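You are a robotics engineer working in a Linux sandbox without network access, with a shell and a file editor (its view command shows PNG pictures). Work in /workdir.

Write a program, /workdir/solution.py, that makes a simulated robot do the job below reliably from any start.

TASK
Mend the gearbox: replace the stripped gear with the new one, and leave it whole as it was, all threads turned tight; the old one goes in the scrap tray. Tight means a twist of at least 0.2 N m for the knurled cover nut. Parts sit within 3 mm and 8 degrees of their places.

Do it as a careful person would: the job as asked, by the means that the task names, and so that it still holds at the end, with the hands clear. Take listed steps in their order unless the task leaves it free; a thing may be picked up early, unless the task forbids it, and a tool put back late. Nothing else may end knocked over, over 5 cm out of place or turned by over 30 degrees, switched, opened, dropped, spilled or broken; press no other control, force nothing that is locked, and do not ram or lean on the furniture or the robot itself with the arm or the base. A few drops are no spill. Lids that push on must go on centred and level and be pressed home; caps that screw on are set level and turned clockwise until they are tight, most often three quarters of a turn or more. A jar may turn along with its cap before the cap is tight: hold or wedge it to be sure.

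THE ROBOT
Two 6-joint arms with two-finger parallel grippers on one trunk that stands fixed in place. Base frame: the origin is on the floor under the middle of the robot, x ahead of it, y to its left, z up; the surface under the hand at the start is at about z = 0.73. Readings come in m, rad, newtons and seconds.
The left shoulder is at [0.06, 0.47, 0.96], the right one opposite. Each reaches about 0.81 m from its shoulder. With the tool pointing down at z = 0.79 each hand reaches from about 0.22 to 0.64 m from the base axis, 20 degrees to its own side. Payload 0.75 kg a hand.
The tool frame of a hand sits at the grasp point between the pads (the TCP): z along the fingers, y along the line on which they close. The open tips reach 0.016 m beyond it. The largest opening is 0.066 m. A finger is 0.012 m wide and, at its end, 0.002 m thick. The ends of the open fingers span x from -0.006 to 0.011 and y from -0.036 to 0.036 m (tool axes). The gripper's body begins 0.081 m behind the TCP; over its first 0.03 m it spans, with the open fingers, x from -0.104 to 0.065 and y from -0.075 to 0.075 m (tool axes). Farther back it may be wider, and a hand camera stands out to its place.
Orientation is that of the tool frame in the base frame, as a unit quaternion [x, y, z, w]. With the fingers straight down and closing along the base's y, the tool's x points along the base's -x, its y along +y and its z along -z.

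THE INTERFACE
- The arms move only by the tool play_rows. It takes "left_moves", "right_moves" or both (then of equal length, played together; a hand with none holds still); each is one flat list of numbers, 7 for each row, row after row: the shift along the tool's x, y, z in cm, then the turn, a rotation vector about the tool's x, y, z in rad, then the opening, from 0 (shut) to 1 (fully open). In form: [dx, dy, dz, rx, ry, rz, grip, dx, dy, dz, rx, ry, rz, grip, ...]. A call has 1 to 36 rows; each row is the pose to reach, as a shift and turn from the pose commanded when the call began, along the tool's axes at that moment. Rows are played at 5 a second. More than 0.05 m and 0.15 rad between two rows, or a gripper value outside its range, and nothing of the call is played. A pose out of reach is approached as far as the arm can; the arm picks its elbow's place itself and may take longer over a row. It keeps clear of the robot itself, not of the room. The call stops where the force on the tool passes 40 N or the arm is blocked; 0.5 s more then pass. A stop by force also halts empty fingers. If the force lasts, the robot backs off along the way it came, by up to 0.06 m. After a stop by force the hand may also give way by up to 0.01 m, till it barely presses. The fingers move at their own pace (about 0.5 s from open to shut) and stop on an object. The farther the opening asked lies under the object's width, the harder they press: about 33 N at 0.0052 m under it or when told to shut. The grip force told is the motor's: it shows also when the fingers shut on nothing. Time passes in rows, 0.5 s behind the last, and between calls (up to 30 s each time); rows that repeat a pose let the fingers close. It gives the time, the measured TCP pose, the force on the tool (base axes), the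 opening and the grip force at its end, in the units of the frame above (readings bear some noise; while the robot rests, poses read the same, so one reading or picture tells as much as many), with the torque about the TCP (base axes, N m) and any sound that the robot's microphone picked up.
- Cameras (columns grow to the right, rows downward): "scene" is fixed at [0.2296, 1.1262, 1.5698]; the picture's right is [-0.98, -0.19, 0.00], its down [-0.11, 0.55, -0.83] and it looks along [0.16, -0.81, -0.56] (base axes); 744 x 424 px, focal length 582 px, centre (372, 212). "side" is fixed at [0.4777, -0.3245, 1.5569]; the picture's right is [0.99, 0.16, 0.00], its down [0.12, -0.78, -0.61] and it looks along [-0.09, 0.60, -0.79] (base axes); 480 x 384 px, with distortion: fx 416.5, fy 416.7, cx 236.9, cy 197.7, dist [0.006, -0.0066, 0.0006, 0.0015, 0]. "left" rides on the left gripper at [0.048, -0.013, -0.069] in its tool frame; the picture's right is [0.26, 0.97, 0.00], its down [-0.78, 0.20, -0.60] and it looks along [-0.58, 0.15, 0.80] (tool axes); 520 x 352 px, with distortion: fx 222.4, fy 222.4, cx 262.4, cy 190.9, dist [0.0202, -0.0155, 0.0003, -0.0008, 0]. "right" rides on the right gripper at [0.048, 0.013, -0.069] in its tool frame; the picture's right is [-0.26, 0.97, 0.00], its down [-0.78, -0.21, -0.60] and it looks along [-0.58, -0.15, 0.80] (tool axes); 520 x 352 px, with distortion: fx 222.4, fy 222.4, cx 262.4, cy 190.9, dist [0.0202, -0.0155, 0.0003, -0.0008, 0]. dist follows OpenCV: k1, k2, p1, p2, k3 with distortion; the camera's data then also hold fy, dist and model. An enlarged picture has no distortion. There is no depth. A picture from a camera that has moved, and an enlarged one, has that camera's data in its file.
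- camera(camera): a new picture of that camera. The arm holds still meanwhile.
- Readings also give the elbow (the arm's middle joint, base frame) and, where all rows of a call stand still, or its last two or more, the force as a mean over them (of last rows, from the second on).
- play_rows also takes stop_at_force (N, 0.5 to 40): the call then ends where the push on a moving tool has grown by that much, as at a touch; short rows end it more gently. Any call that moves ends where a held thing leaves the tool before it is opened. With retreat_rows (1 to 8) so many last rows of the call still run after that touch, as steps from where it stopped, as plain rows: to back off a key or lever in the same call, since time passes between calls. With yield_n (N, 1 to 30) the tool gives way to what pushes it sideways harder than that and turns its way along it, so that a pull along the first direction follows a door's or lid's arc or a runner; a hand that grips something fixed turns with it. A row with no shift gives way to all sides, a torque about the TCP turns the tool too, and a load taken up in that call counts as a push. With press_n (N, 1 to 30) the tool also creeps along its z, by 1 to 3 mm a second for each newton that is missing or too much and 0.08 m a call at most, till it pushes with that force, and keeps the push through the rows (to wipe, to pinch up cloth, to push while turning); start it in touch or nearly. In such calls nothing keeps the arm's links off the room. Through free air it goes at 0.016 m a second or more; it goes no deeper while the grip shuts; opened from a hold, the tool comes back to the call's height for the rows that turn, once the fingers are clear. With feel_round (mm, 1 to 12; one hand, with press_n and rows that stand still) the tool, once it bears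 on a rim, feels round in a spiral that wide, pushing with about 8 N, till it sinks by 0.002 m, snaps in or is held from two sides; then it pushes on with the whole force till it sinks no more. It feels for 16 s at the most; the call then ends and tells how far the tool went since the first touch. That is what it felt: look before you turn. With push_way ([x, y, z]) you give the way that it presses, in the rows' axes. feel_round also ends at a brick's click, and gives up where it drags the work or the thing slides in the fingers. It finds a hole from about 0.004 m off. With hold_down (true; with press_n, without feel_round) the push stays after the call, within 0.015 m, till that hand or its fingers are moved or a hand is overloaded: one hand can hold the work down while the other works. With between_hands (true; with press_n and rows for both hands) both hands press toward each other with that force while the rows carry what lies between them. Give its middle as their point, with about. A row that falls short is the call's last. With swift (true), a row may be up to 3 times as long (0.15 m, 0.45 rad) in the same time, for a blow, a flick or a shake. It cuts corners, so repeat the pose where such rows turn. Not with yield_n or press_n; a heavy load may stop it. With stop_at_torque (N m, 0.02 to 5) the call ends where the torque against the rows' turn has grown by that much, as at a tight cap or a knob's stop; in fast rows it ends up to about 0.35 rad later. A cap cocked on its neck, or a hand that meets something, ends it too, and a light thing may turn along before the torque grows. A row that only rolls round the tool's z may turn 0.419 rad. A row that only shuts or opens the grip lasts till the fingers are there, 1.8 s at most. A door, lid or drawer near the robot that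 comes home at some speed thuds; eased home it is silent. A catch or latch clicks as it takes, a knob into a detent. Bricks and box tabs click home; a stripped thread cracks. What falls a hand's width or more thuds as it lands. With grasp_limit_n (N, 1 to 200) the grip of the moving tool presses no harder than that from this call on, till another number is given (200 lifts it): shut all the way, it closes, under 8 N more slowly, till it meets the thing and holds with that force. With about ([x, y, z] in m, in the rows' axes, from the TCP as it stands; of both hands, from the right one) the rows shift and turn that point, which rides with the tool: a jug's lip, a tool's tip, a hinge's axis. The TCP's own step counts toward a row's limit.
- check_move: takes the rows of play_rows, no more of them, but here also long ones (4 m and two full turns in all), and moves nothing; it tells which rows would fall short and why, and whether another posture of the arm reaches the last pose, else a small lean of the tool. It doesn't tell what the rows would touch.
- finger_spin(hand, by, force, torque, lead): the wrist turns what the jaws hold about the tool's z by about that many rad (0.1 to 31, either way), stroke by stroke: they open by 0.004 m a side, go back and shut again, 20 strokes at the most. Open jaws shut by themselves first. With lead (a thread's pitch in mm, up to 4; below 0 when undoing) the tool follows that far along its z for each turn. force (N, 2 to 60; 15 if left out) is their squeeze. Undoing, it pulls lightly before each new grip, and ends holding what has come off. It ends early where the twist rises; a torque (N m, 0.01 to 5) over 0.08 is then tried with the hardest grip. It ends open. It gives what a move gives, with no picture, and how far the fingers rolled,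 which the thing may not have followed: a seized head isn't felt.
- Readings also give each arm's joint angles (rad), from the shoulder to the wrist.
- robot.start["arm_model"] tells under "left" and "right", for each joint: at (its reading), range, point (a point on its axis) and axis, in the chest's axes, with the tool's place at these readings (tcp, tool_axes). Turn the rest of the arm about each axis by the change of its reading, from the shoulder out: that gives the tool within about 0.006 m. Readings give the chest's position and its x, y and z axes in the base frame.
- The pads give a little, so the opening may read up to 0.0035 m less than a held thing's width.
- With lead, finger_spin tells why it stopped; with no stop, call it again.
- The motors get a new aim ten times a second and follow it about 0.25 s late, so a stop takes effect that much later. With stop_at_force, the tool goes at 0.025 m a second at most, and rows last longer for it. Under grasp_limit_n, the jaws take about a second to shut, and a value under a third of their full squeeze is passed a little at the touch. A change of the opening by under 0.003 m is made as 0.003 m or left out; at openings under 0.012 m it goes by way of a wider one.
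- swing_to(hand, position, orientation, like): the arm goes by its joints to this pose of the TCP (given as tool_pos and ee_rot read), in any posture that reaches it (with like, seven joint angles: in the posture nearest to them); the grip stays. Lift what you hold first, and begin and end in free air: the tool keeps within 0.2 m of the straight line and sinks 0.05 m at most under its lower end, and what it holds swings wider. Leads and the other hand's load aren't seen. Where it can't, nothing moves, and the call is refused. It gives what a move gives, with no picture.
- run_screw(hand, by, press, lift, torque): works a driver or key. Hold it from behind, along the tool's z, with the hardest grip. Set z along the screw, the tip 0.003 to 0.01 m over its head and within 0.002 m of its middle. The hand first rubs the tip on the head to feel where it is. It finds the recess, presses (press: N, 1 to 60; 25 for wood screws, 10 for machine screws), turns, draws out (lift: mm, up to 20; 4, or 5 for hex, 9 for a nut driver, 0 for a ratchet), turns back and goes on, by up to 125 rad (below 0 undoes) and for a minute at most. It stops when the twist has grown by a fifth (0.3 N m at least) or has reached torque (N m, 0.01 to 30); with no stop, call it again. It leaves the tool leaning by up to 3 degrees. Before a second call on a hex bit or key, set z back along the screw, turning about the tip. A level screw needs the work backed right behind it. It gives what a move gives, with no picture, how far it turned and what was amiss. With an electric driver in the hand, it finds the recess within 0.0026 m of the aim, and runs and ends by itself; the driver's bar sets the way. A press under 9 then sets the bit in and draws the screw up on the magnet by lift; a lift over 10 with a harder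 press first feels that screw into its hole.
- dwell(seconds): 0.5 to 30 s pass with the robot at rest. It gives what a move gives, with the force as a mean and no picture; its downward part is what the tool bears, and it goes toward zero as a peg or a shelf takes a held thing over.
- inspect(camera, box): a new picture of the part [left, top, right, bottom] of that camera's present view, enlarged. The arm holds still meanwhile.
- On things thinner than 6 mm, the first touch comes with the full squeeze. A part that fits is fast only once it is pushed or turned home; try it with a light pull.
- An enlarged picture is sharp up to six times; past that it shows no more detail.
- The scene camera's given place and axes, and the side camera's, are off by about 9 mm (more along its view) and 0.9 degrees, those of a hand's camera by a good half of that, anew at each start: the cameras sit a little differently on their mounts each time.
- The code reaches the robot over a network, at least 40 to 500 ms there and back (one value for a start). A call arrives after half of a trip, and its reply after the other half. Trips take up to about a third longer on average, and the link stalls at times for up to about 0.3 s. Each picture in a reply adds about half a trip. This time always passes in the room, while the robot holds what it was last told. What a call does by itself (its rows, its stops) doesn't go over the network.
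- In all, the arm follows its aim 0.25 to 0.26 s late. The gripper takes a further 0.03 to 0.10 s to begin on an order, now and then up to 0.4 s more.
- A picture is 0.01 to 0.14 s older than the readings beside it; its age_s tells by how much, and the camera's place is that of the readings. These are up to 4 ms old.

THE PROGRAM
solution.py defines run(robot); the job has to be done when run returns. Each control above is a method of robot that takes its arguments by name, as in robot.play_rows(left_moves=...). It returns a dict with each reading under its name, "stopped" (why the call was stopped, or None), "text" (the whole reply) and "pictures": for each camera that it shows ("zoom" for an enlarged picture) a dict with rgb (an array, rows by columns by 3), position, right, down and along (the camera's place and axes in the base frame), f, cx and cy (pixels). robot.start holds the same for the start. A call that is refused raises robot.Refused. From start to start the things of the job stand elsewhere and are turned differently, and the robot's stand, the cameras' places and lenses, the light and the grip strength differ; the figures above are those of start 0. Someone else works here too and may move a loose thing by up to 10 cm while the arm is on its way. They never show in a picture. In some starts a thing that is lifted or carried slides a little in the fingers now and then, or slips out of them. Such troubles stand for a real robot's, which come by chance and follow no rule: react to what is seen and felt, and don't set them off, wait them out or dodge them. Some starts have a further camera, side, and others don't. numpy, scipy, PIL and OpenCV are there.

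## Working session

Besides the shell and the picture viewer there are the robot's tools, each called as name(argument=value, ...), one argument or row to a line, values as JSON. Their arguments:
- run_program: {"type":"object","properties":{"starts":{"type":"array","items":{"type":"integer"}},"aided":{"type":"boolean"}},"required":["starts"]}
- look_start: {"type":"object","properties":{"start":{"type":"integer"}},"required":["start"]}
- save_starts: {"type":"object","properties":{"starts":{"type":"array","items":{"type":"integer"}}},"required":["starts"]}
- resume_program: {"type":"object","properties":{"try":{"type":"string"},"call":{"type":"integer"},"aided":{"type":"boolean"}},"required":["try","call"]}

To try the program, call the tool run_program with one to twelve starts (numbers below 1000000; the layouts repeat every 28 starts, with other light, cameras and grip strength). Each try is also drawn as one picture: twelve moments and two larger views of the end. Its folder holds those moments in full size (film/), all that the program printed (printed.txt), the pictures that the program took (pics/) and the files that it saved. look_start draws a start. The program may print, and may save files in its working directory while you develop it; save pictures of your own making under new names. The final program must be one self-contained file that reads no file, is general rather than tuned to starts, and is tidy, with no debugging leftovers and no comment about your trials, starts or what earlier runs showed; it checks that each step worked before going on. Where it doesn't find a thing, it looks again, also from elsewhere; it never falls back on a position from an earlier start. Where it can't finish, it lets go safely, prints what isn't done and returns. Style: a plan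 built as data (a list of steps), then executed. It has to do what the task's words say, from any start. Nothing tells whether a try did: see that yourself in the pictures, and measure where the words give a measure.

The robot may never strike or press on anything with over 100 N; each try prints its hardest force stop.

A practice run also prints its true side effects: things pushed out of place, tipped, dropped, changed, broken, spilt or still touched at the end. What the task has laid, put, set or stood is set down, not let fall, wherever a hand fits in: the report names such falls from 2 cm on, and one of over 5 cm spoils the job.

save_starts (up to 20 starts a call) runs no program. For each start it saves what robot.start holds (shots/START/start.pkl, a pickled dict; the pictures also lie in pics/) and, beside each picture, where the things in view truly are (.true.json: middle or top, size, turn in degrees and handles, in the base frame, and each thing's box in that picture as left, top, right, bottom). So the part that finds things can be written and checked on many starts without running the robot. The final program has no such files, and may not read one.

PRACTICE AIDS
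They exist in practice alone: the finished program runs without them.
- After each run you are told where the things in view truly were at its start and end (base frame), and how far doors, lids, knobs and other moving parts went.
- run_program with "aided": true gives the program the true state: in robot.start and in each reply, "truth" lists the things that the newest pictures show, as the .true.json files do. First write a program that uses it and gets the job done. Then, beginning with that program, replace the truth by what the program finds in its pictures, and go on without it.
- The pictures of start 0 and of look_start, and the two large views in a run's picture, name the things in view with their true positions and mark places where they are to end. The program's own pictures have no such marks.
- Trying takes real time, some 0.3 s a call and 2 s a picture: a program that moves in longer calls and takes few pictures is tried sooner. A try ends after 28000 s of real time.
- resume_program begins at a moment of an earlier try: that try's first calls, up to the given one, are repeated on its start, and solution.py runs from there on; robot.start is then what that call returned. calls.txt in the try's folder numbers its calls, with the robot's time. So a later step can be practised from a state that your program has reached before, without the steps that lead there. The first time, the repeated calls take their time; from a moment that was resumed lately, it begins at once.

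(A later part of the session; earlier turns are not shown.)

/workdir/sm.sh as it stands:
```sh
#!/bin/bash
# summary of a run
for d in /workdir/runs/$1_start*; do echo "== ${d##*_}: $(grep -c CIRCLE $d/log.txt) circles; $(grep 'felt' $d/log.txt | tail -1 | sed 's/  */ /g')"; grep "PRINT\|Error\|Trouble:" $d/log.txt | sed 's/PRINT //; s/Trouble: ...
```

run_program(
  starts=[28,29,30,31,32,33,36,41,44,54],
  aided=true,
)

```text
start 28: the program ran to its end; ended at 1060 s after 477 calls; force stops 0; side effects: none; picture: runs/020_start28/film.png
truly, at the start (base frame, m): gearbox housing middle [0.387, 0.246, 0.783], turned -117.0 degrees; gear cover middle [0.387, 0.246, 0.81], turned -117.0 degrees; motor pinion middle [0.403, 0.278, 0.792], turned -117.0 degrees; new gear middle [0.4, 0.11, 0.755], turned -79.0 degrees; output gear middle [0.371, 0.214, 0.792], turned -117.0 degrees; knurled cover nut middle [0.387, 0.246, 0.821], turned -117.0 degrees; stripped gear middle [0.387, 0.246, 0.792], turned -117.0 degrees; scrap top [0.433, -0.005, 0.746], turned 132.0 degrees; scrap tray middle [0.433, -0.005, 0.753], turned 132.0 degrees; grey project board middle [0.439, 0.17, 0.736], turned -93.0 degrees; servo horn pack middle [0.47, 0.62, 0.738], turned -12.0 degrees; brown mailer right inner wall middle [0.397, 0.716, 0.731], turned to 0.0 degrees (shut 90.0, open 0.0)
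truly, at the end (base frame, m): gearbox housing middle [0.388, 0.245, 0.783], turned -117.0 degrees; gear cover middle [0.388, 0.245, 0.81], turned -117.0 degrees; motor pinion middle [0.405, 0.277, 0.792], turned -116.0 degrees; new gear middle [0.388, 0.245, 0.792], turned -180.0 degrees; output gear middle [0.372, 0.213, 0.792], turned -113.0 degrees; knurled cover nut middle [0.388, 0.245, 0.821], turned -171.0 degrees; stripped gear middle [0.434, -0.007, 0.759], turned -133.0 degrees; scrap top [0.434, -0.005, 0.746], turned 132.0 degrees; servo horn pack middle [0.47, 0.62, 0.738], turned -12.0 degrees; grey project board middle [0.44, 0.17, 0.736], turned -93.0 degrees; brown mailer right inner wall middle [0.397, 0.716, 0.731], turned to 0.0 degrees (shut 90.0, open 0.0)
truly, parts that move: brown mailer right inner wall turns from 90 (shut) to 0 (open) degrees: 0 at the start, 0 to 0 on the way, 0 at the end; brown mailer right wall top turns from 90 (shut) to 0 (open) degrees: 0 at the start, 0 to 0 on the way, 0 at the end; brown mailer right outer wall turns from 90 (shut) to 0 (open) degrees: -0 at the start, -0 to -0 on the way, -0 at the end; brown mailer right back ear turns from 90 (shut) to 0 (open) degrees: 0 at the start, 0 to 0 on the way, 0 at the end; brown mailer right front ear turns from 90 (shut) to 0 (open) degrees: -0 at the start, -0 to -0 on the way, -0 at the end
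[477] The gearbox is mended.

start 29: the program ran to its end; ended at 940 s after 462 calls; force stops 0; side effects: none; picture: runs/020_start29/film.png
truly, at the start (base frame, m): gearbox housing middle [0.324, 0.142, 0.783], turned -122.0 degrees; gear cover middle [0.324, 0.142, 0.81], turned -122.0 degrees; motor pinion middle [0.344, 0.173, 0.792], turned -122.0 degrees; new gear middle [0.434, 0.201, 0.755], turned 179.0 degrees; output gear middle [0.305, 0.112, 0.792], turned -122.0 degrees; knurled cover nut middle [0.324, 0.142, 0.821], turned -122.0 degrees; stripped gear middle [0.324, 0.142, 0.792], turned -122.0 degrees; scrap top [0.35, -0.052, 0.746], turned -86.0 degrees; scrap tray middle [0.35, -0.052, 0.753], turned -86.0 degrees; grey project board middle [0.397, 0.152, 0.736], turned -92.0 degrees; servo horn pack middle [0.42, 0.57, 0.738], turned -12.0 degrees; gearbox leaflet middle [0.71, 0.025, 0.863], turned -89.0 degrees
truly, at the end (base frame, m): gearbox housing middle [0.325, 0.142, 0.783], turned -123.0 degrees; gear cover middle [0.325, 0.142, 0.81], turned -123.0 degrees; motor pinion middle [0.345, 0.172, 0.792], turned -116.0 degrees; new gear middle [0.325, 0.142, 0.792], turned -53.0 degrees; output gear middle [0.306, 0.112, 0.792], turned -111.0 degrees; knurled cover nut middle [0.325, 0.142, 0.821], turned -114.0 degrees; stripped gear middle [0.354, -0.053, 0.759], turned -169.0 degrees; scrap top [0.351, -0.052, 0.746], turned -86.0 degrees; servo horn pack middle [0.42, 0.57, 0.738], turned -12.0 degrees; brown mailer right inner wall middle [0.347, 0.666, 0.731], turned to 0.0 degrees (shut 90.0, open 0.0); grey project board middle [0.397, 0.152, 0.736], turned -92.0 degrees; brown mailer right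 wall top middle [0.347, 0.7, 0.731], turned to 0.0 degrees (shut 90.0, open 0.0); boxed gyro board middle [0.5, 0.635, 0.738], turned -96.0 degrees; red plug middle [0.534, -0.61, 0.735], turned 90.0 degrees
truly, parts that move: brown mailer right inner wall turns from 90 (shut) to 0 (open) degrees: 0 at the start, 0 to 0 on the way, 0 at the end; brown mailer right wall top turns from 90 (shut) to 0 (open) degrees: 0 at the start, 0 to 0 on the way, 0 at the end; brown mailer right back ear turns from 90 (shut) to 0 (open) degrees: 0 at the start, 0 to 0 on the way, 0 at the end; brown mailer right outer wall turns from 90 (shut) to 0 (open) degrees: -0 at the start, -0 to -0 on the way, -0 at the end; brown mailer right lid wing turns from 90 (shut) to 0 (open) degrees: 0 at the start, 0 to 0 on the way, 0 at the end; brown mailer right front ear turns from 90 (shut) to 0 (open) degrees: -0 at the start, -0 to -0 on the way, -0 at the end
[462] The gearbox is mended.

start 30: the program ran to its end; ended at 1095 s after 585 calls; force stops 0; side effects: none; picture: runs/020_start30/film.png
truly, at the start (base frame, m): gearbox housing middle [0.41, 0.143, 0.783], turned -96.0 degrees; gear cover middle [0.41, 0.143, 0.81], turned -96.0 degrees; motor pinion middle [0.413, 0.179, 0.792], turned -96.0 degrees; new gear middle [0.285, 0.19, 0.755], turned 78.0 degrees; output gear middle [0.406, 0.107, 0.792], turned -96.0 degrees; knurled cover nut middle [0.41, 0.143, 0.821], turned -96.0 degrees; stripped gear middle [0.41, 0.143, 0.792], turned -96.0 degrees; scrap top [0.352, -0.115, 0.746], turned -92.0 degrees; scrap tray middle [0.352, -0.115, 0.753], turned -92.0 degrees; grey project board middle [0.351, 0.136, 0.736], turned -92.0 degrees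; gearbox leaflet middle [0.648, 0.165, 0.863], turned -88.0 degrees
truly, at the end (base frame, m): gearbox housing middle [0.412, 0.142, 0.783], turned -96.0 degrees; gear cover middle [0.412, 0.142, 0.81], turned -96.0 degrees; motor pinion middle [0.415, 0.178, 0.792], turned -95.0 degrees; new gear middle [0.411, 0.142, 0.792], turned 99.0 degrees; output gear middle [0.408, 0.106, 0.792], turned -73.0 degrees; knurled cover nut middle [0.412, 0.142, 0.821], turned -87.0 degrees; stripped gear middle [0.354, -0.113, 0.759], turned 158.0 degrees; scrap top [0.352, -0.115, 0.746], turned -92.0 degrees; servo horn pack middle [0.37, 0.62, 0.738], turned -12.0 degrees; red plug middle [0.484, -0.56, 0.735], turned 90.0 degrees; yellow plug middle [0.476, -0.616, 0.735], turned 90.0 degrees; grey project board middle [0.352, 0.135, 0.736], turned -92.0 degrees; scrap tray middle [0.352, -0.115, 0.753], turned -92.0 degrees; brown mailer right inner wall middle [0.297, 0.716, 0.731], turned to 0.0 degrees (shut 90.0, open 0.0); boxed gyro board middle [0.45, 0.685, 0.738], turned -96.0 degrees; blue plug middle [0.467, -0.672, 0.735], turned 90.0 degrees
truly, parts that move: brown mailer right inner wall turns from 90 (shut) to 0 (open) degrees: 0 at the start, 0 to 0 on the way, 0 at the end; brown mailer right wall top turns from 90 (shut) to 0 (open) degrees: 0 at the start, 0 to 0 on the way, 0 at the end; brown mailer right back ear turns from 90 (shut) to 0 (open) degrees: 0 at the start, 0 to 0 on the way, 0 at the end; brown mailer right outer wall turns from 90 (shut) to 0 (open) degrees: -0 at the start, -0 to -0 on the way, -0 at the end; brown mailer right lid wing turns from 90 (shut) to 0 (open) degrees: 0 at the start, 0 to 0 on the way, 0 at the end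; brown mailer right front ear turns from 90 (shut) to 0 (open) degrees: -0 at the start, -0 to -0 on the way, -0 at the end
[159] Trouble: the housing is not where it was
[303] Trouble: the new gear does not go down its shaft
[345] Trouble: the new gear does not go down its shaft
[585] The gearbox is mended.

start 31: the program ran to its end; ended at 1230 s after 603 calls; force stops 0; side effects: none; picture: runs/020_start31/film.png
truly, at the start (base frame, m): gearbox housing middle [0.436, 0.083, 0.783], turned -89.0 degrees; gear cover middle [0.436, 0.083, 0.81], turned -89.0 degrees; motor pinion middle [0.435, 0.119, 0.792], turned -89.0 degrees; new gear middle [0.518, -0.037, 0.755], turned 143.0 degrees; output gear middle [0.437, 0.048, 0.792], turned -89.0 degrees; knurled cover nut middle [0.436, 0.083, 0.821], turned -89.0 degrees; stripped gear middle [0.436, 0.083, 0.792], turned -89.0 degrees; scrap top [0.59, -0.142, 0.746], turned 148.0 degrees; grey project board middle [0.45, 0.026, 0.736], turned -41.0 degrees; scrap tray middle [0.59, -0.142, 0.753], turned 148.0 degrees; gearbox leaflet middle [0.749, 0.211, 0.863], turned -46.0 degrees; boxed gyro board middle [0.152, 0.484, 0.738], turned -51.0 degrees
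truly, at the end (base frame, m): gearbox housing middle [0.426, 0.083, 0.783], turned -98.0 degrees; gear cover middle [0.426, 0.083, 0.81], turned -98.0 degrees; motor pinion middle [0.431, 0.119, 0.792], turned -103.0 degrees; new gear middle [0.426, 0.083, 0.792], turned 85.0 degrees; output gear middle [0.42, 0.047, 0.792], turned 65.0 degrees; knurled cover nut middle [0.426, 0.083, 0.821], turned -89.0 degrees; stripped gear middle [0.593, -0.141, 0.759], turned -85.0 degrees; scrap top [0.591, -0.142, 0.746], turned 148.0 degrees; boxed gyro board middle [0.152, 0.484, 0.738], turned -51.0 degrees
[603] The gearbox is mended.

start 32: the program ran to its end; ended at 968 s after 490 calls; force stops 0; side effects: none; picture: runs/020_start32/film.png
truly, at the start (base frame, m): gearbox housing middle [0.372, 0.192, 0.783], turned -63.0 degrees; gear cover middle [0.372, 0.192, 0.81], turned -63.0 degrees; motor pinion middle [0.356, 0.224, 0.792], turned -63.0 degrees; new gear middle [0.417, 0.034, 0.755], turned 45.0 degrees; output gear middle [0.389, 0.16, 0.792], turned -63.0 degrees; knurled cover nut middle [0.372, 0.192, 0.821], turned -63.0 degrees; stripped gear middle [0.372, 0.192, 0.792], turned -63.0 degrees; scrap top [0.375, -0.112, 0.746], turned -91.0 degrees; scrap tray middle [0.375, -0.112, 0.753], turned -91.0 degrees; grey project board middle [0.367, 0.138, 0.736], turned -91.0 degrees; servo horn pack middle [0.42, 0.57, 0.738], turned -12.0 degrees; boxed gyro board middle [0.5, 0.635, 0.738], turned -96.0 degrees; brown mailer right inner wall middle [0.347, 0.666, 0.731], turned to 0.0 degrees (shut 90.0, open 0.0); brown mailer right wall top middle [0.347, 0.7, 0.731], turned to 0.0 degrees (shut 90.0, open 0.0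)
truly, at the end (base frame, m): gearbox housing middle [0.372, 0.192, 0.783], turned -63.0 degrees; gear cover middle [0.372, 0.192, 0.81], turned -63.0 degrees; motor pinion middle [0.355, 0.224, 0.792], turned -63.0 degrees; new gear middle [0.372, 0.192, 0.792], turned 70.0 degrees; output gear middle [0.388, 0.16, 0.792], turned -85.0 degrees; knurled cover nut middle [0.372, 0.192, 0.821], turned -26.0 degrees; stripped gear middle [0.373, -0.114, 0.759], turned -142.0 degrees; scrap top [0.375, -0.113, 0.746], turned -91.0 degrees; servo horn pack middle [0.42, 0.57, 0.738], turned -12.0 degrees; brown mailer right inner wall middle [0.347, 0.666, 0.731], turned to 0.0 degrees (shut 90.0, open 0.0); grey project board middle [0.368, 0.137, 0.736], turned -91.0 degrees; brown mailer right wall top middle [0.347, 0.7, 0.731], turned to 0.0 degrees (shut 90.0, open 0.0); boxed gyro board middle [0.5, 0.635, 0.738], turned -96.0 degrees; scrap tray middle [0.375, -0.113, 0.753], turned -91.0 degrees; red plug middle [0.534, -0.61, 0.735], turned 90.0 degrees
truly, parts that move: brown mailer right inner wall turns from 90 (shut) to 0 (open) degrees: 0 at the start, 0 to 0 on the way, 0 at the end; brown mailer right wall top turns from 90 (shut) to 0 (open) degrees: 0 at the start, 0 to 0 on the way, 0 at the end; brown mailer right back ear turns from 90 (shut) to 0 (open) degrees: 0 at the start, 0 to 0 on the way, 0 at the end; brown mailer right outer wall turns from 90 (shut) to 0 (open) degrees: -0 at the start, -0 to -0 on the way, -0 at the end; brown mailer right lid wing turns from 90 (shut) to 0 (open) degrees: 0 at the start, 0 to 0 on the way, 0 at the end; brown mailer right front ear turns from 90 (shut) to 0 (open) degrees: -0 at the start, -0 to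 -0 on the way, -0 at the end
[332] Trouble: the nut is not where it was
[490] The gearbox is mended.

start 33: the program ran to its end; ended at 1017 s after 499 calls; force stops 1, the hardest at 48 N; side effects: none; picture: runs/020_start33/film.png
truly, at the start (base frame, m): gearbox housing middle [0.308, 0.145, 0.783], turned -97.0 degrees; gear cover middle [0.308, 0.145, 0.81], turned -97.0 degrees; motor pinion middle [0.313, 0.181, 0.792], turned -97.0 degrees; new gear middle [0.282, -0.131, 0.755], turned 7.0 degrees; output gear middle [0.304, 0.11, 0.792], turned -97.0 degrees; knurled cover nut middle [0.308, 0.145, 0.821], turned -97.0 degrees; stripped gear middle [0.308, 0.145, 0.792], turned -97.0 degrees; scrap top [0.404, -0.036, 0.746], turned -65.0 degrees; gearbox leaflet middle [0.633, 0.236, 0.863], turned -89.0 degrees; scrap tray middle [0.404, -0.036, 0.753], turned -65.0 degrees; grey project board middle [0.336, 0.092, 0.736], turned -88.0 degrees; servo horn pack middle [0.37, 0.62, 0.738], turned -12.0 degrees; boxed gyro board middle [0.45, 0.685, 0.738], turned -96.0 degrees
truly, at the end (base frame, m): gearbox housing middle [0.308, 0.145, 0.783], turned -97.0 degrees; gear cover middle [0.309, 0.145, 0.81], turned -97.0 degrees; motor pinion middle [0.313, 0.18, 0.792], turned -98.0 degrees; new gear middle [0.308, 0.145, 0.792], turned 9.0 degrees; output gear middle [0.304, 0.109, 0.792], turned -120.0 degrees; knurled cover nut middle [0.308, 0.145, 0.821], turned -46.0 degrees; stripped gear middle [0.406, -0.038, 0.759], turned -144.0 degrees; scrap top [0.404, -0.036, 0.746], turned -66.0 degrees; servo horn pack middle [0.37, 0.62, 0.738], turned -12.0 degrees; red plug middle [0.484, -0.56, 0.735], turned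 90.0 degrees; yellow plug middle [0.476, -0.616, 0.735], turned 90.0 degrees; brown mailer right inner wall middle [0.297, 0.716, 0.731], turned to 0.0 degrees (shut 90.0, open 0.0); boxed gyro board middle [0.45, 0.685, 0.738], turned -96.0 degrees; blue plug middle [0.468, -0.672, 0.735], turned 90.0 degrees
truly, parts that move: brown mailer right inner wall turns from 90 (shut) to 0 (open) degrees: 0 at the start, 0 to 0 on the way, 0 at the end
[174] Trouble: the left hand stopped: stopped in row 6 (left hand): the force on the tool passed its limit at 48 N (
[499] The gearbox is mended.

start 36: the program ran to its end; ended at 1076 s after 506 calls; force stops 0; side effects: none; picture: runs/020_start36/film.png
truly, at the start (base frame, m): gearbox housing middle [0.334, 0.003, 0.783], turned -84.0 degrees; gear cover middle [0.334, 0.003, 0.81], turned -84.0 degrees; motor pinion middle [0.33, 0.039, 0.792], turned -84.0 degrees; new gear middle [0.421, -0.123, 0.755], turned -111.0 degrees; output gear middle [0.337, -0.033, 0.792], turned -84.0 degrees; knurled cover nut middle [0.334, 0.003, 0.821], turned -84.0 degrees; stripped gear middle [0.334, 0.003, 0.792], turned -84.0 degrees; scrap top [0.388, -0.254, 0.746], turned -92.0 degrees; scrap tray middle [0.388, -0.254, 0.753], turned -92.0 degrees; grey project board middle [0.388, -0.004, 0.736], turned -92.0 degrees
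truly, at the end (base frame, m): gearbox housing middle [0.328, 0.001, 0.783], turned -91.0 degrees; gear cover middle [0.327, 0.001, 0.81], turned -91.0 degrees; motor pinion middle [0.328, 0.037, 0.792], turned -94.0 degrees; new gear middle [0.328, 0.001, 0.792], turned -162.0 degrees; output gear middle [0.327, -0.035, 0.792], turned -103.0 degrees; knurled cover nut middle [0.328, 0.001, 0.821], turned 81.0 degrees; stripped gear middle [0.389, -0.251, 0.759], turned -54.0 degrees; scrap top [0.389, -0.254, 0.746], turned -92.0 degrees; servo horn pack middle [0.42, 0.47, 0.738], turned -12.0 degrees; brown mailer right inner wall middle [0.347, 0.566, 0.731], turned to 0.0 degrees (shut 90.0, open 0.0); scrap tray middle [0.389, -0.254, 0.753], turned -92.0 degrees; brown mailer right wall top middle [0.347, 0.6, 0.731], turned to 0.0 degrees (shut 90.0, open 0.0); brown mailer right front ear middle [0.26, 0.645, 0.731], turned to -0.0 degrees (shut 90.0, open 0.0); brown mailer right outer wall middle [0.347, 0.635, 0.731], turned to -0.0 degrees (shut 90.0, open 0.0); boxed gyro board middle [0.5, 0.535, 0.738], turned -96.0 degrees; brown mailer right back ear middle [0.434, 0.645, 0.731], turned to 0.0 degrees (shut 90.0, open 0.0)
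truly, parts that move: brown mailer right inner wall turns from 90 (shut) to 0 (open) degrees: 0 at the start, 0 to 0 on the way, 0 at the end; brown mailer right wall top turns from 90 (shut) to 0 (open) degrees: 0 at the start, 0 to 0 on the way, 0 at the end; brown mailer right outer wall turns from 90 (shut) to 0 (open) degrees: -0 at the start, -0 to -0 on the way, -0 at the end; brown mailer right front ear turns from 90 (shut) to 0 (open) degrees: -0 at the start, -0 to -0 on the way, -0 at the end; brown mailer right back ear turns from 90 (shut) to 0 (open) degrees: 0 at the start, 0 to 0 on the way, 0 at the end
[506] The gearbox is mended.

start 41: the program ran to its end; ended at 1425 s after 702 calls; force stops 0; side effects: none; picture: runs/020_start41/film.png
truly, at the start (base frame, m): gearbox housing middle [0.477, 0.078, 0.783], turned -135.0 degrees; gear cover middle [0.477, 0.078, 0.81], turned -135.0 degrees; motor pinion middle [0.502, 0.104, 0.792], turned -135.0 degrees; new gear middle [0.49, -0.046, 0.755], turned 99.0 degrees; output gear middle [0.452, 0.052, 0.792], turned -135.0 degrees; knurled cover nut middle [0.477, 0.078, 0.821], turned -135.0 degrees; stripped gear middle [0.477, 0.078, 0.792], turned -135.0 degrees; scrap top [0.46, -0.164, 0.746], turned -89.0 degrees; scrap tray middle [0.46, -0.164, 0.753], turned -89.0 degrees; grey project board middle [0.446, 0.086, 0.736], turned -89.0 degrees
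truly, at the end (base frame, m): gearbox housing middle [0.477, 0.077, 0.783], turned -135.0 degrees; gear cover middle [0.477, 0.077, 0.81], turned -134.0 degrees; motor pinion middle [0.503, 0.103, 0.792], turned -135.0 degrees; new gear middle [0.477, 0.077, 0.792], turned 167.0 degrees; output gear middle [0.452, 0.052, 0.792], turned -150.0 degrees; knurled cover nut middle [0.62, -0.036, 0.741], turned -57.0 degrees; stripped gear middle [0.458, -0.165, 0.759], turned -174.0 degrees; scrap top [0.46, -0.164, 0.746], turned -89.0 degrees; servo horn pack middle [0.47, 0.57, 0.738], turned -12.0 degrees; brown mailer right inner wall middle [0.397, 0.666, 0.731], turned to 0.0 degrees (shut 90.0, open 0.0); scrap tray middle [0.46, -0.164, 0.753], turned -89.0 degrees; brown mailer right wall top middle [0.397, 0.7, 0.731], turned to 0.0 degrees (shut 90.0, open 0.0)
truly, parts that move: brown mailer right inner wall turns from 90 (shut) to 0 (open) degrees: 0 at the start, 0 to 0 on the way, 0 at the end; brown mailer right wall top turns from 90 (shut) to 0 (open) degrees: 0 at the start, 0 to 0 on the way, 0 at the end; brown mailer right outer wall turns from 90 (shut) to 0 (open) degrees: -0 at the start, -0 to -0 on the way, -0 at the end; brown mailer right back ear turns from 90 (shut) to 0 (open) degrees: 0 at the start, 0 to 0 on the way, 0 at the end
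[455] Trouble: the nut is not where it was
[470] Trouble: the nut is not on its shaft
[547] Trouble: not found: nut
[626] Trouble: the nut is not where it was
[700] Trouble: not found: nut
[700] Gave up (not found: nut). Not done: turn the nut tight

start 44: the program ran to its end; ended at 1093 s after 501 calls; force stops 0; side effects: none; picture: runs/020_start44/film.png
truly, at the start (base frame, m): gearbox housing middle [0.357, -0.054, 0.783], turned -140.0 degrees; gear cover middle [0.357, -0.054, 0.81], turned -140.0 degrees; motor pinion middle [0.385, -0.031, 0.792], turned -140.0 degrees; new gear middle [0.438, -0.209, 0.755], turned 12.0 degrees; output gear middle [0.33, -0.078, 0.792], turned -140.0 degrees; knurled cover nut middle [0.357, -0.054, 0.821], turned -140.0 degrees; stripped gear middle [0.357, -0.054, 0.792], turned -140.0 degrees; scrap top [0.411, -0.317, 0.746], turned -91.0 degrees; scrap tray middle [0.411, -0.317, 0.753], turned -91.0 degrees; grey project board middle [0.406, -0.067, 0.736], turned -91.0 degrees; gearbox leaflet middle [0.721, 0.046, 0.863], turned -100.0 degrees
truly, at the end (base frame, m): gearbox housing middle [0.356, -0.053, 0.783], turned -138.0 degrees; gear cover middle [0.357, -0.053, 0.81], turned -138.0 degrees; motor pinion middle [0.384, -0.029, 0.792], turned -138.0 degrees; new gear middle [0.357, -0.053, 0.792], turned 118.0 degrees; output gear middle [0.33, -0.076, 0.792], turned 168.0 degrees; knurled cover nut middle [0.356, -0.053, 0.821], turned -95.0 degrees; stripped gear middle [0.419, -0.314, 0.759], turned 127.0 degrees; scrap top [0.412, -0.316, 0.746], turned -91.0 degrees; scrap tray middle [0.412, -0.316, 0.753], turned -91.0 degrees; servo horn pack middle [0.42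, 0.47, 0.738], turned -12.0 degrees; brown mailer right inner wall middle [0.347, 0.566, 0.731], turned to 0.0 degrees (shut 90.0, open 0.0); brown mailer right wall top middle [0.347, 0.6, 0.731], turned to 0.0 degrees (shut 90.0, open 0.0); brown mailer right outer wall middle [0.347, 0.635, 0.731], turned to -0.0 degrees (shut 90.0, open 0.0); brown mailer right front ear middle [0.26, 0.645, 0.731], turned to -0.0 degrees (shut 90.0, open 0.0); boxed gyro board middle [0.5, 0.535, 0.738], turned -96.0 degrees; brown mailer right back ear middle [0.434, 0.645, 0.731], turned to 0.0 degrees (shut 90.0, open 0.0)
truly, parts that move: brown mailer right inner wall turns from 90 (shut) to 0 (open) degrees: 0 at the start, 0 to 0 on the way, 0 at the end; brown mailer right wall top turns from 90 (shut) to 0 (open) degrees: 0 at the start, 0 to 0 on the way, 0 at the end; brown mailer right outer wall turns from 90 (shut) to 0 (open) degrees: -0 at the start, -0 to -0 on the way, -0 at the end; brown mailer right front ear turns from 90 (shut) to 0 (open) degrees: -0 at the start, -0 to -0 on the way, -0 at the end; brown mailer right back ear turns from 90 (shut) to 0 (open) degrees: 0 at the start, 0 to 0 on the way, 0 at the end
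[501] The gearbox is mended.

start 54: the program ran to its end; ended at 1101 s after 495 calls; force stops 0; side effects: none; picture: runs/020_start54/film.png
truly, at the start (base frame, m): gearbox housing middle [0.391, 0.01, 0.783], turned -104.0 degrees; gear cover middle [0.391, 0.01, 0.81], turned -104.0 degrees; motor pinion middle [0.4, 0.045, 0.792], turned -104.0 degrees; new gear middle [0.49, -0.116, 0.755], turned 103.0 degrees; output gear middle [0.383, -0.025, 0.792], turned -104.0 degrees; knurled cover nut middle [0.391, 0.01, 0.821], turned -104.0 degrees; stripped gear middle [0.391, 0.01, 0.792], turned -104.0 degrees; scrap top [0.531, -0.003, 0.746], turned 48.0 degrees; grey project board middle [0.48, 0.006, 0.736], turned -87.0 degrees; scrap tray middle [0.531, -0.003, 0.753], turned 48.0 degrees
truly, at the end (base frame, m): gearbox housing middle [0.391, 0.01, 0.783], turned -104.0 degrees; gear cover middle [0.391, 0.01, 0.81], turned -105.0 degrees; motor pinion middle [0.4, 0.045, 0.792], turned -111.0 degrees; new gear middle [0.391, 0.01, 0.792], turned -72.0 degrees; output gear middle [0.382, -0.025, 0.792], turned 60.0 degrees; knurled cover nut middle [0.391, 0.01, 0.821], turned -117.0 degrees; stripped gear middle [0.532, -0.004, 0.759], turned -34.0 degrees; scrap top [0.532, -0.003, 0.746], turned 48.0 degrees; servo horn pack middle [0.52, 0.52, 0.738], turned -12.0 degrees; brown mailer right inner wall middle [0.447, 0.616, 0.731], turned to 0.0 degrees (shut 90.0, open 0.0); brown mailer right wall top middle [0.447, 0.65, 0.731], turned to 0.0 degrees (shut 90.0, open 0.0); brown mailer right front ear middle [0.36, 0.695, 0.731], turned to -0.0 degrees (shut 90.0, open 0.0); brown mailer right outer wall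 middle [0.447, 0.685, 0.731], turned to -0.0 degrees (shut 90.0, open 0.0)
truly, parts that move: brown mailer right inner wall turns from 90 (shut) to 0 (open) degrees: 0 at the start, 0 to 0 on the way, 0 at the end; brown mailer right wall top turns from 90 (shut) to 0 (open) degrees: 0 at the start, 0 to 0 on the way, 0 at the end; brown mailer right front ear turns from 90 (shut) to 0 (open) degrees: -0 at the start, -0 to -0 on the way, -0 at the end; brown mailer right outer wall turns from 90 (shut) to 0 (open) degrees: -0 at the start, -0 to -0 on the way, -0 at the end
[232] Trouble: the new gear is not where it was
[333] Trouble: the cover is not in the fingers as it should be
[495] The gearbox is mended.
```

```bash
cd /workdir; ./sm.sh 020
```

```text
== start28: 2 circles; [468] felt 0.0 [0.34 0.38 0.49]
[477] The gearbox is mended.
== start29: 0 circles; [453] felt 0.01 [0.16 0.17 0.21 0.24 0.24 0.25 0.3 0.35]
[462] The gearbox is mended.
== start30: 2 circles; [576] felt 0.01 [0.18 0.19 0.28 0.28 0.32 0.3 0.26 0.21 0.19 0.11 0.18 0.27 0.35 0.38]
[159] the housing is not where it was
[303] the new gear does not go down its shaft
[345] the new gear does not go down its shaft
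[585] The gearbox is mended.
== start31: 5 circles; [594] felt 0.02 [0.32 0.3 0.26 0.18 0.18 0.16 0.16 0.22 0.27 0.32 0.4 ]
[603] The gearbox is mended.
== start32: 0 circles; [481] felt 0.05 [0.17 0.17 0.2 0.09 0.05 0.09 0.16 0.21 0.39 0.26 0.44]
[332] the nut is not where it was
[490] The gearbox is mended.
== start33: 0 circles; [490] felt 0.02 [0.26 0.22 0.26 0.22 0.12 0.18 0.11 0.16 0.25 0.26 0.28 0.32 0.34]
[174] the left hand stopped: stopped in row 6 (left hand): the force on the tool passed it
[499] The gearbox is mended.
== start36: 1 circles; [497] felt 0.03 [0.05 0.08 0.13 0.18 0.21 0.29 0.24 0.35 0.34]
[506] The gearbox is mended.
== start41: 1 circles; 
[455] the nut is not where it was
[470] the nut is not on its shaft
[547] not found: nut
[626] the nut is not where it was
[700] not found: nut
[700] Gave up (not found: nut). Not done: turn the nut tight
== start44: 0 circles; [492] felt 0.01 [0.15 0.17 0.27 0.31 0.31 0.32]
[501] The gearbox is mended.
== start54: 0 circles; [486] felt -0.01 [0.16 0.11 0.26 0.34 0.35]
[232] the new gear is not where it was
[333] the cover is not in the fingers as it should be
[495] The gearbox is mended.
```

```bash
cd /workdir && ls && wc -l src/*.py && cat mk.sh sm.sh lg.sh
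```

```text
__pycache__
dev
ed.py
lg.sh
lib.py
mk.sh
mock.py
mont.py
pics
runs
shots
sm.sh
solution.py
src
start0
starts.txt
t1.py
t10.py
t11.py
t12.py
t13.py
t14.py
t15.py
t16.py
t2.py
t3.py
t4.py
t5.py
t6.py
t7.py
t8.py
t9.py
v
   81 src/a_geometry.py
   92 src/b_shape.py
  125 src/c_parts.py
  136 src/d_view.py
  333 src/e_arm.py
  118 src/f_things.py
  187 src/g_bench.py
   97 src/h_route.py
  357 src/i_job.py
   35 src/x0.py
   89 src/x1.py
   55 src/x2.py
   14 src/x3.py
   54 src/x4.py
   27 src/x5.py
   45 src/x6.py
   23 src/x7.py
   62 src/y_dbg.py
   26 src/z_full.py
 1956 total
#!/bin/bash
cd /workdir/src; cat a_geometry.py b_shape.py c_parts.py d_view.py e_arm.py f_things.py g_bench.py h_route.py i_job.py y_dbg.py ${1:-z_full.py} > ../solution.py; python3 -m py_compile ../solution.py
#!/bin/bash
# summary of a run
for d in /workdir/runs/$1_start*; do echo "== ${d##*_}: $(grep -c CIRCLE $d/log.txt) circles; $(grep 'felt' $d/log.txt | tail -1 | sed 's/  */ /g')"; grep "PRINT\|Error\|Trouble:" $d/log.txt | sed 's/PRINT //; s/Trouble: //' | cut -c1-${2:-90} | head -${3:-9}; done
#!/bin/bash
# lg.sh run from to [exclude-regex]
awk -F'[][]' -v a=$2 -v b=$3 '$2>=a && $2<=b' /workdir/runs/$1/log.txt | grep -v "${4:-truth\|lean\|SNAP}" | sed 's/  */ /g' | cut -c1-120
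```

```bash
cd /workdir && cat src/i_job.py
```

```text
# ---------------------------------------------------------------- the work

STROKE = 5.1
TIGHT_NM = 0.30


class Job(Planner):
    """The steps of the job. Each one checks its own result, and can be begun again after trouble."""

    def get_ready(self, side):
        hand = next(hand for hand in self.hands if hand.side == side)
        hand.jaws(OPEN)
        try:
            hand.calibrate()
        except Trouble:
            hand.go(hand.home @ flat(yaw=hand.q[5] / 2 + 0.5))
            raise

    def survey(self):
        self.missing |= {thing for thing in (self.housing, self.tray, self.parts['new gear']) if thing.pose is None}
        if self.missing:
            self.search()
        self.find_board()
        for thing in (self.parts['new gear'], self.tray):
            self.look_closer(thing)

    def bring(self, name, place):
        part = self.parts[name]
        for _ in range(4):
            if part.place == place:
                return
            if part.place != 'hand':
                self.pick(part, *self.best_grasp(part, place))
            hand = self.holder
            stop, T = self.best_stop(hand, place)
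            if stop == 'seat':
                self.mount(hand, T)
            else:
                self.set_down(hand, stop, T)
        if part.place != place:
            raise Trouble(f'the {name} does not get to its place')

    # ------------------------------------------------ taking and putting

    def pick(self, part, hand, grasp):
        mounted = part.place in ON_HOUSING
        R = (part.pose @ grasp)[:3, :3]

        def grasp_now():
            T = part.pose @ grasp
            return part.pose @ flat(yaw=heading(pose(R @ T[:3, :3].T))) @ grasp if part.round else T

        hand.jaws(OPEN)
        self.travel(hand, raised(grasp_now(), 48))
        self.expect(hand, self.housing if mounted else part)
        self.travel(hand, raised(grasp_now(), 48))
        hand.jaws(part.width + 11)
        hand.go(raised(grasp_now(), 13), 0.02)
        self.expect(hand, part, 4 * MM)
        T = grasp_now()
        hand.settle(raised(T, 7))
        hand.settle(T, free=False)
        if hand.tool[2, 3] > T[2, 3] + 3 * MM:
            raise Trouble(f'something keeps the fingers from the {part.name}')
        self.close_on(hand, part, part.squeeze)
        self.lift(hand, part, part.gates[0] + 6 - self.height(part.pose) if mounted else 20)

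    def close_on(self, hand, part, force):
        hand.jaws(0, force)
        if not part.width - 4 < hand.gap < part.width + 2:
            raise Trouble(f'the fingers did not get the {part.name}')

    def lift(self, hand, part, rise):
        """Lift what the fingers have closed on, by rise (mm)."""
        start = part.pose
        hand.load, part.place, part.grip = part, 'hand', inv(hand.tool) @ part.pose
        for height in np.linspace(0, rise, int(np.ceil(rise / 15)) + 1)[1:]:
            if hand.carry(raised(start, height), 0.006, free=False) < -12:
                self.let_go(hand, None)
                raise Trouble(f'the {part.name} does not come off')
        hand.check_load()

    def let_go(self, hand, place):
        part = hand.load
        hand.go(hand.tool, free=False)
        hand.load, part.place = None, place
        hand.jaws(part.width + 11)
        hand.go(raised(hand.tool, 40), 0.012, free=False)
        hand.jaws(OPEN)

    def set_down(self, hand, place, T):
        part = hand.load
        if place == 'tray':
            self.travel(hand, hand.within_reach(raised(T, 70) @ inv(part.grip) @ flat(-0.02, 0.03 * hand.outward)))
            self.expect(hand, self.tray)
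            T = flat(*self.goal(part, place)[:3, 3], heading(T))
        self.travel(hand, raised(T, 36 if place == 'tray' else 20) @ inv(part.grip))
        hand.check_load()
        for height in (10, 3, -2, -6, -10):
            if hand.carry(raised(T, height), 0.005, free=height > 5) > (9 if height > 5 else 3.5):
                break
        if part.pose[2, 3] > T[2, 3] + 12 * MM:
            if place == 'board':
                self.unknown.append(Thing('something', (70, 70, 30), 0, LIGHT, pose=T))
            raise Trouble(f'something lies where the {part.name} was to go')
        self.let_go(hand, place)
        part.pose = flat(*part.pose[:2, 3], T[2, 3], heading(part.pose))
        self.expect(hand, part, 8 * MM)

    def mesh(self, hand, part):
        """The turn on its shaft at which a gear's teeth fall between those of its neighbour."""
        neighbour, offset = (self.pinion, 0) if part.slot == 'middle' else (self.parts['new gear'], 7.5 * DEG)
        guess = self.housing.pose @ flat((part.shaft - SHAFT_X) * MM, 0, 37 * MM)
        T = hand.sight(neighbour, [guess], 1.5 * MM, 0.7 * MM, 0.01)
        neighbour.pose = T if T is not None else guess if neighbour.pose is None else neighbour.pose
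        return 7.5 * DEG - (heading(inv(self.housing.pose) @ neighbour.pose) + offset) / 2

    def mount(self, hand, T):
        """Put the load on its shaft, turned about as in T, and lower it to its seat."""
        part, tip = hand.load, hand.load.gates[0]
        yaw = heading(inv(self.housing.pose) @ T)
        over = self.on_shaft(part, MIDDLE_TIP + 18, yaw) @ inv(part.grip)
        self.travel(hand, hand.within_reach(over @ flat(x=0.025 if part.clear else -0.025)))
        self.expect(hand, self.housing)
        if TEETH_TOP in part.gates:
            yaw += wrap(self.mesh(hand, part) - yaw, 15 * DEG)
        for _ in range(4):
            hand.carry(self.on_shaft(part, max(tip + 12, MIDDLE_TIP + 7), yaw))
            hand.check_load()
            self.expect(hand, self.housing, 2 * MM)
            hand.settle(self.on_shaft(part, tip + 4, yaw) @ inv(part.grip))
            for nudge in (0, 4, -4, 7.5, 2, -2, 6, -6):
                home = self.lower(hand, self.on_shaft(part, 0, yaw + nudge * DEG))
                if home or abs(self.height(part.pose) - TEETH_TOP) > 4:
                    break
                hand.carry(raised(part.pose, 5), free=False)
            if home:
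                self.let_go(hand, 'seat')
                if not self.find_on_shaft(hand, part) or part.place != 'seat':
                    raise Trouble(f'the {part.name} is not on its seat')
                return
            hand.carry(levelled(raised(part.pose, tip + 6 - self.height(part.pose))), 0.006, free=False)
        raise Trouble(f'the {part.name} does not go down its shaft')

    def lower(self, hand, foot):
        """Lower the load along the upright through foot; tells whether it got to its seat."""
        part = hand.load
        for gate in (gate for gate in part.gates if gate < self.height(part.pose) + 2):
            while self.height(part.pose) > gate + 8:
                if hand.carry(raised(foot, max(gate + 3, self.height(part.pose) - 16)), 0.005, free=False) > 9:
                    return False
            if not self.get_below(hand, foot, gate - 1.8, (0, 0) if gate == TEETH_TOP else (0, 2.5, 3.5)):
                return False
        return self.get_below(hand, foot, part.seat + 1.5, (0, 0, 1.5))

    def get_below(self, hand, foot, height, circles):
        """Press the load down lightly till it is below this height (mm), circling by each radius (mm) in turn."""
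        part = hand.load
        for k, radius in enumerate(circles):
            T = raised(foot, height - 2 - k)
            if radius:
                hand.circle(flat(*0.6 * (T - part.pose)[:2, 3]) @ T @ inv(part.grip), radius * MM)
            else:
                hand.carry(T, 0.005, free=False)
            if self.height(part.pose) < height:
                return True
        return False

    # ------------------------------------------------ the nut

    def go_to_nut(self):
        """Bring a hand over the nut, and find where its roll axis truly runs."""
        nut = self.parts['nut']
        hand = self.over_housing(nut)
        self.expect(hand, self.housing)
        hand.go(pose(down(heading(hand.tool) + np.pi), self.on_shaft(nut, 125)[:3, 3]))
        start, sightings = hand.q[5], []
        for roll in (2, -2, 0):
            hand.roll_to(roll)
            if self.see(hand, self.housing, 5 * MM):
                sightings.append((hand.read, inv(hand.tool) @ self.housing.pose))
        if len(sightings) == 3:
            hand.true_up(sightings)
        hand.roll_to(start)
        if not self.find_on_shaft(hand, nut):
            raise Trouble('the nut is not on its shaft')
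        hand.jaws(nut.width + 11)
        hand.go(self.nut_grasp(hand, 0, 12), 0.01)
        return hand

    def nut_grasp(self, hand, along, above=0):
        """The tool's pose that has the nut this far (mm) along the pads."""
        point = raised(self.parts['nut'].pose, 22 + above)[:3, 3]
        return pose(down(heading(hand.tool) + np.pi), point) @ flat(x=-along * MM)

    def wind_back(self, hand, roll):
        """Open the fingers, turn the last joint to roll, and tell how high (mm) the nut stands."""
        nut = self.parts['nut']
        hand.jaws(nut.width + 11)
        hand.roll_to(roll)
        T = hand.sight(nut, [levelled(nut.pose)], 4 * MM, 1 * MM, 0.005)
        if T is None:
            raise Trouble('the nut is not where it was')
        nut.pose = levelled(T)
        return self.height(T)

    def grip_nut(self, hand, force, along=1.0):
        """Close the fingers on the nut, which centres it between them; gives the tool's pose then."""
        nut = self.parts['nut']
        hand.settle(self.nut_grasp(hand, along))
        self.close_on(hand, nut, force)
        nut.pose = flat(*-(inv(hand.tool) @ nut.pose)[1, 3] * hand.tool[:3, 1]) @ nut.pose
        return hand.tool

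    def turn_nut(self, hand, angle, force, pace=0.142, **options):
        start = self.grip_nut(hand, force)
        hand.twist(self.parts['nut'].pose, start, angle, pace, **options)

    def comes_loose(self, hand):
        """Pull lightly at the nut in the fingers; tells whether it rises clear of the thread."""
        nut, start = self.parts['nut'], hand.tool
        hand.go(raised(start, 5), 0.004, free=False)
        self.expect(hand, self.housing, 4 * MM)
        T = hand.sight(nut, [raised(nut.pose, rise) for rise in (1, 3, 5)], 4 * MM, 1.5 * MM, 0.05)
        if T is not None and self.height(T) > nut.seat + 1.5:
            nut.pose = T
            return True
        hand.go(start, 0.004, free=False)
        return False

    def unscrew(self):
        """Undo the nut, and lift it off without letting go of it once it is loose."""
        nut = self.parts['nut']
        if nut.place not in ON_HOUSING:
            return
        hand = self.go_to_nut()
        for stroke in range(16):
            height = self.wind_back(hand, -STROKE / 2)
            self.turn_nut(hand, -STROKE, 8 if stroke else HARDEST)
            if height > nut.seat - 1.8 and self.comes_loose(hand):
                self.close_on(hand, nut, nut.squeeze)
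                return self.lift(hand, nut, 12)
        raise Trouble('the nut does not come off')

    def tighten(self):
        nut = self.parts['nut']
        self.bring('nut', 'seat')
        hand = self.go_to_nut()
        for _ in range(12):
            if self.wind_back(hand, STROKE / 2) > NUT_HOME + 2:
                self.turn_nut(hand, STROKE, 8)
                continue
            self.turn_nut(hand, STROKE, HARDEST, 0.071, stop_at_torque=0.15)
            if self.pull_tight(hand):
                hand.jaws(nut.width + 11)
                hand.go(raised(hand.tool, 10), 0.012)
                if self.find_on_shaft(self.over_housing(nut), nut) and self.height(nut.pose) < NUT_HOME + 1.5:
                    return
                raise Trouble('the nut is tight before it is down')
        raise Trouble('the nut does not get tight')

    def pull_tight(self, hand):
        """Turn the nut on in small steps; tells whether its twist, less the wrist's friction, got high enough."""
        nut, step = self.parts['nut'], 0.045

        def twists(start, count):
            for k in range(count):
                reply = hand.twist(nut.pose, nut.pose @ flat(yaw=-k * step) @ inv(nut.pose) @ start, step, step)
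                yield reply[hand.side + '_ft_torque'][2]

        for along in (3.5, 5):
            self.wind_back(hand, 0.6)
            friction, felt, held = np.mean(list(twists(hand.tool, 4))), [], 0
            for twist in twists(self.grip_nut(hand, HARDEST, along), 18):
                felt.append(twist - friction)
                held = max(held, sum(felt[-3:]) / 3)
                if held > TIGHT_NM or (len(felt) > 5 and held < 0.08):
                    break
            P('felt', np.round(friction, 2), np.round(felt, 2))
            if not 0.08 < held < TIGHT_NM:
                break
        return held > TIGHT_NM - 0.05

    # ------------------------------------------------ after trouble, and at the end

    def recover(self):
        """Free the fingers of what they do not hold, and find again what is missing."""
        for hand in self.hands:
            if hand.load and hand.gap < hand.load.width - 5:
                hand.load.place, hand.load = None, None
            if not hand.load and hand.opening == 0:
                hand.jaws(min(OPEN, max(hand.gap + 11, 25)))
                hand.go(raised(hand.tool, 30), 0.012, free=False)
        for part in self.parts.values():
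            if part.pose is not None and (part.place is None or part in self.missing):
                self.missing.discard(part)
                part.place = None
                near = not self.holder and aside(part.pose, self.on_shaft(part, 0)) < 0.03
                if not (near and self.find_on_shaft(self.over_housing(part), part)):
                    self.missing.add(part)
        if self.missing:
            self.search()

    def withdraw(self):
        if self.holder:
            self.set_down(self.holder, *self.best_stop(self.holder, 'board'))
        for hand in sorted(self.hands, key=lambda hand: hand.tool[2, 3]):
            self.cross(hand, hand.home)
            hand.jaws(OPEN)


PLAN = [
    ('check the left camera', Job.get_ready, 'left'),
    ('check the right camera', Job.get_ready, 'right'),
    ('find the things', Job.survey),
    ('unscrew the nut', Job.unscrew),
    ('lay the nut aside', Job.bring, 'nut', 'board'),
    ('lay the cover aside', Job.bring, 'cover', 'board'),
    ('lay the output gear aside', Job.bring, 'output gear', 'board'),
    ('put the stripped gear in the scrap tray', Job.bring, 'stripped gear', 'tray'),
    ('fit the new gear', Job.bring, 'new gear', 'seat'),
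    ('fit the output gear', Job.bring, 'output gear', 'seat'),
    ('fit the cover', Job.bring, 'cover', 'seat'),
    ('fit the nut', Job.bring, 'nut', 'seat'),
    ('turn the nut tight', Job.tighten),
    ('take the hands clear', Job.withdraw),
]


def attempt(job, step, arguments, tries=5):
    """Do a step, making good what went wrong before each new try; gives the last trouble if all fail."""
    last = None
    for _ in range(tries):
        try:
            if last:
                job.recover()
            step(job, *arguments)
            return None
        except Trouble as trouble:
            last = trouble
            print(f'Trouble: {trouble}')
    return last


def execute(job, first=0):
    for k, (what, step, *arguments) in enumerate(PLAN):
        if k < first: continue
        STEP(job, k, what)
        trouble = attempt(job, step, arguments)
        if trouble:
            print(f'Gave up ({trouble}). Not done: ' + '; '.join(later[0] for later in PLAN[k:-1]))
            job.missing.clear()
            attempt(job, Job.withdraw, (), tries=2)
            return
    print('The gearbox is mended.')
```

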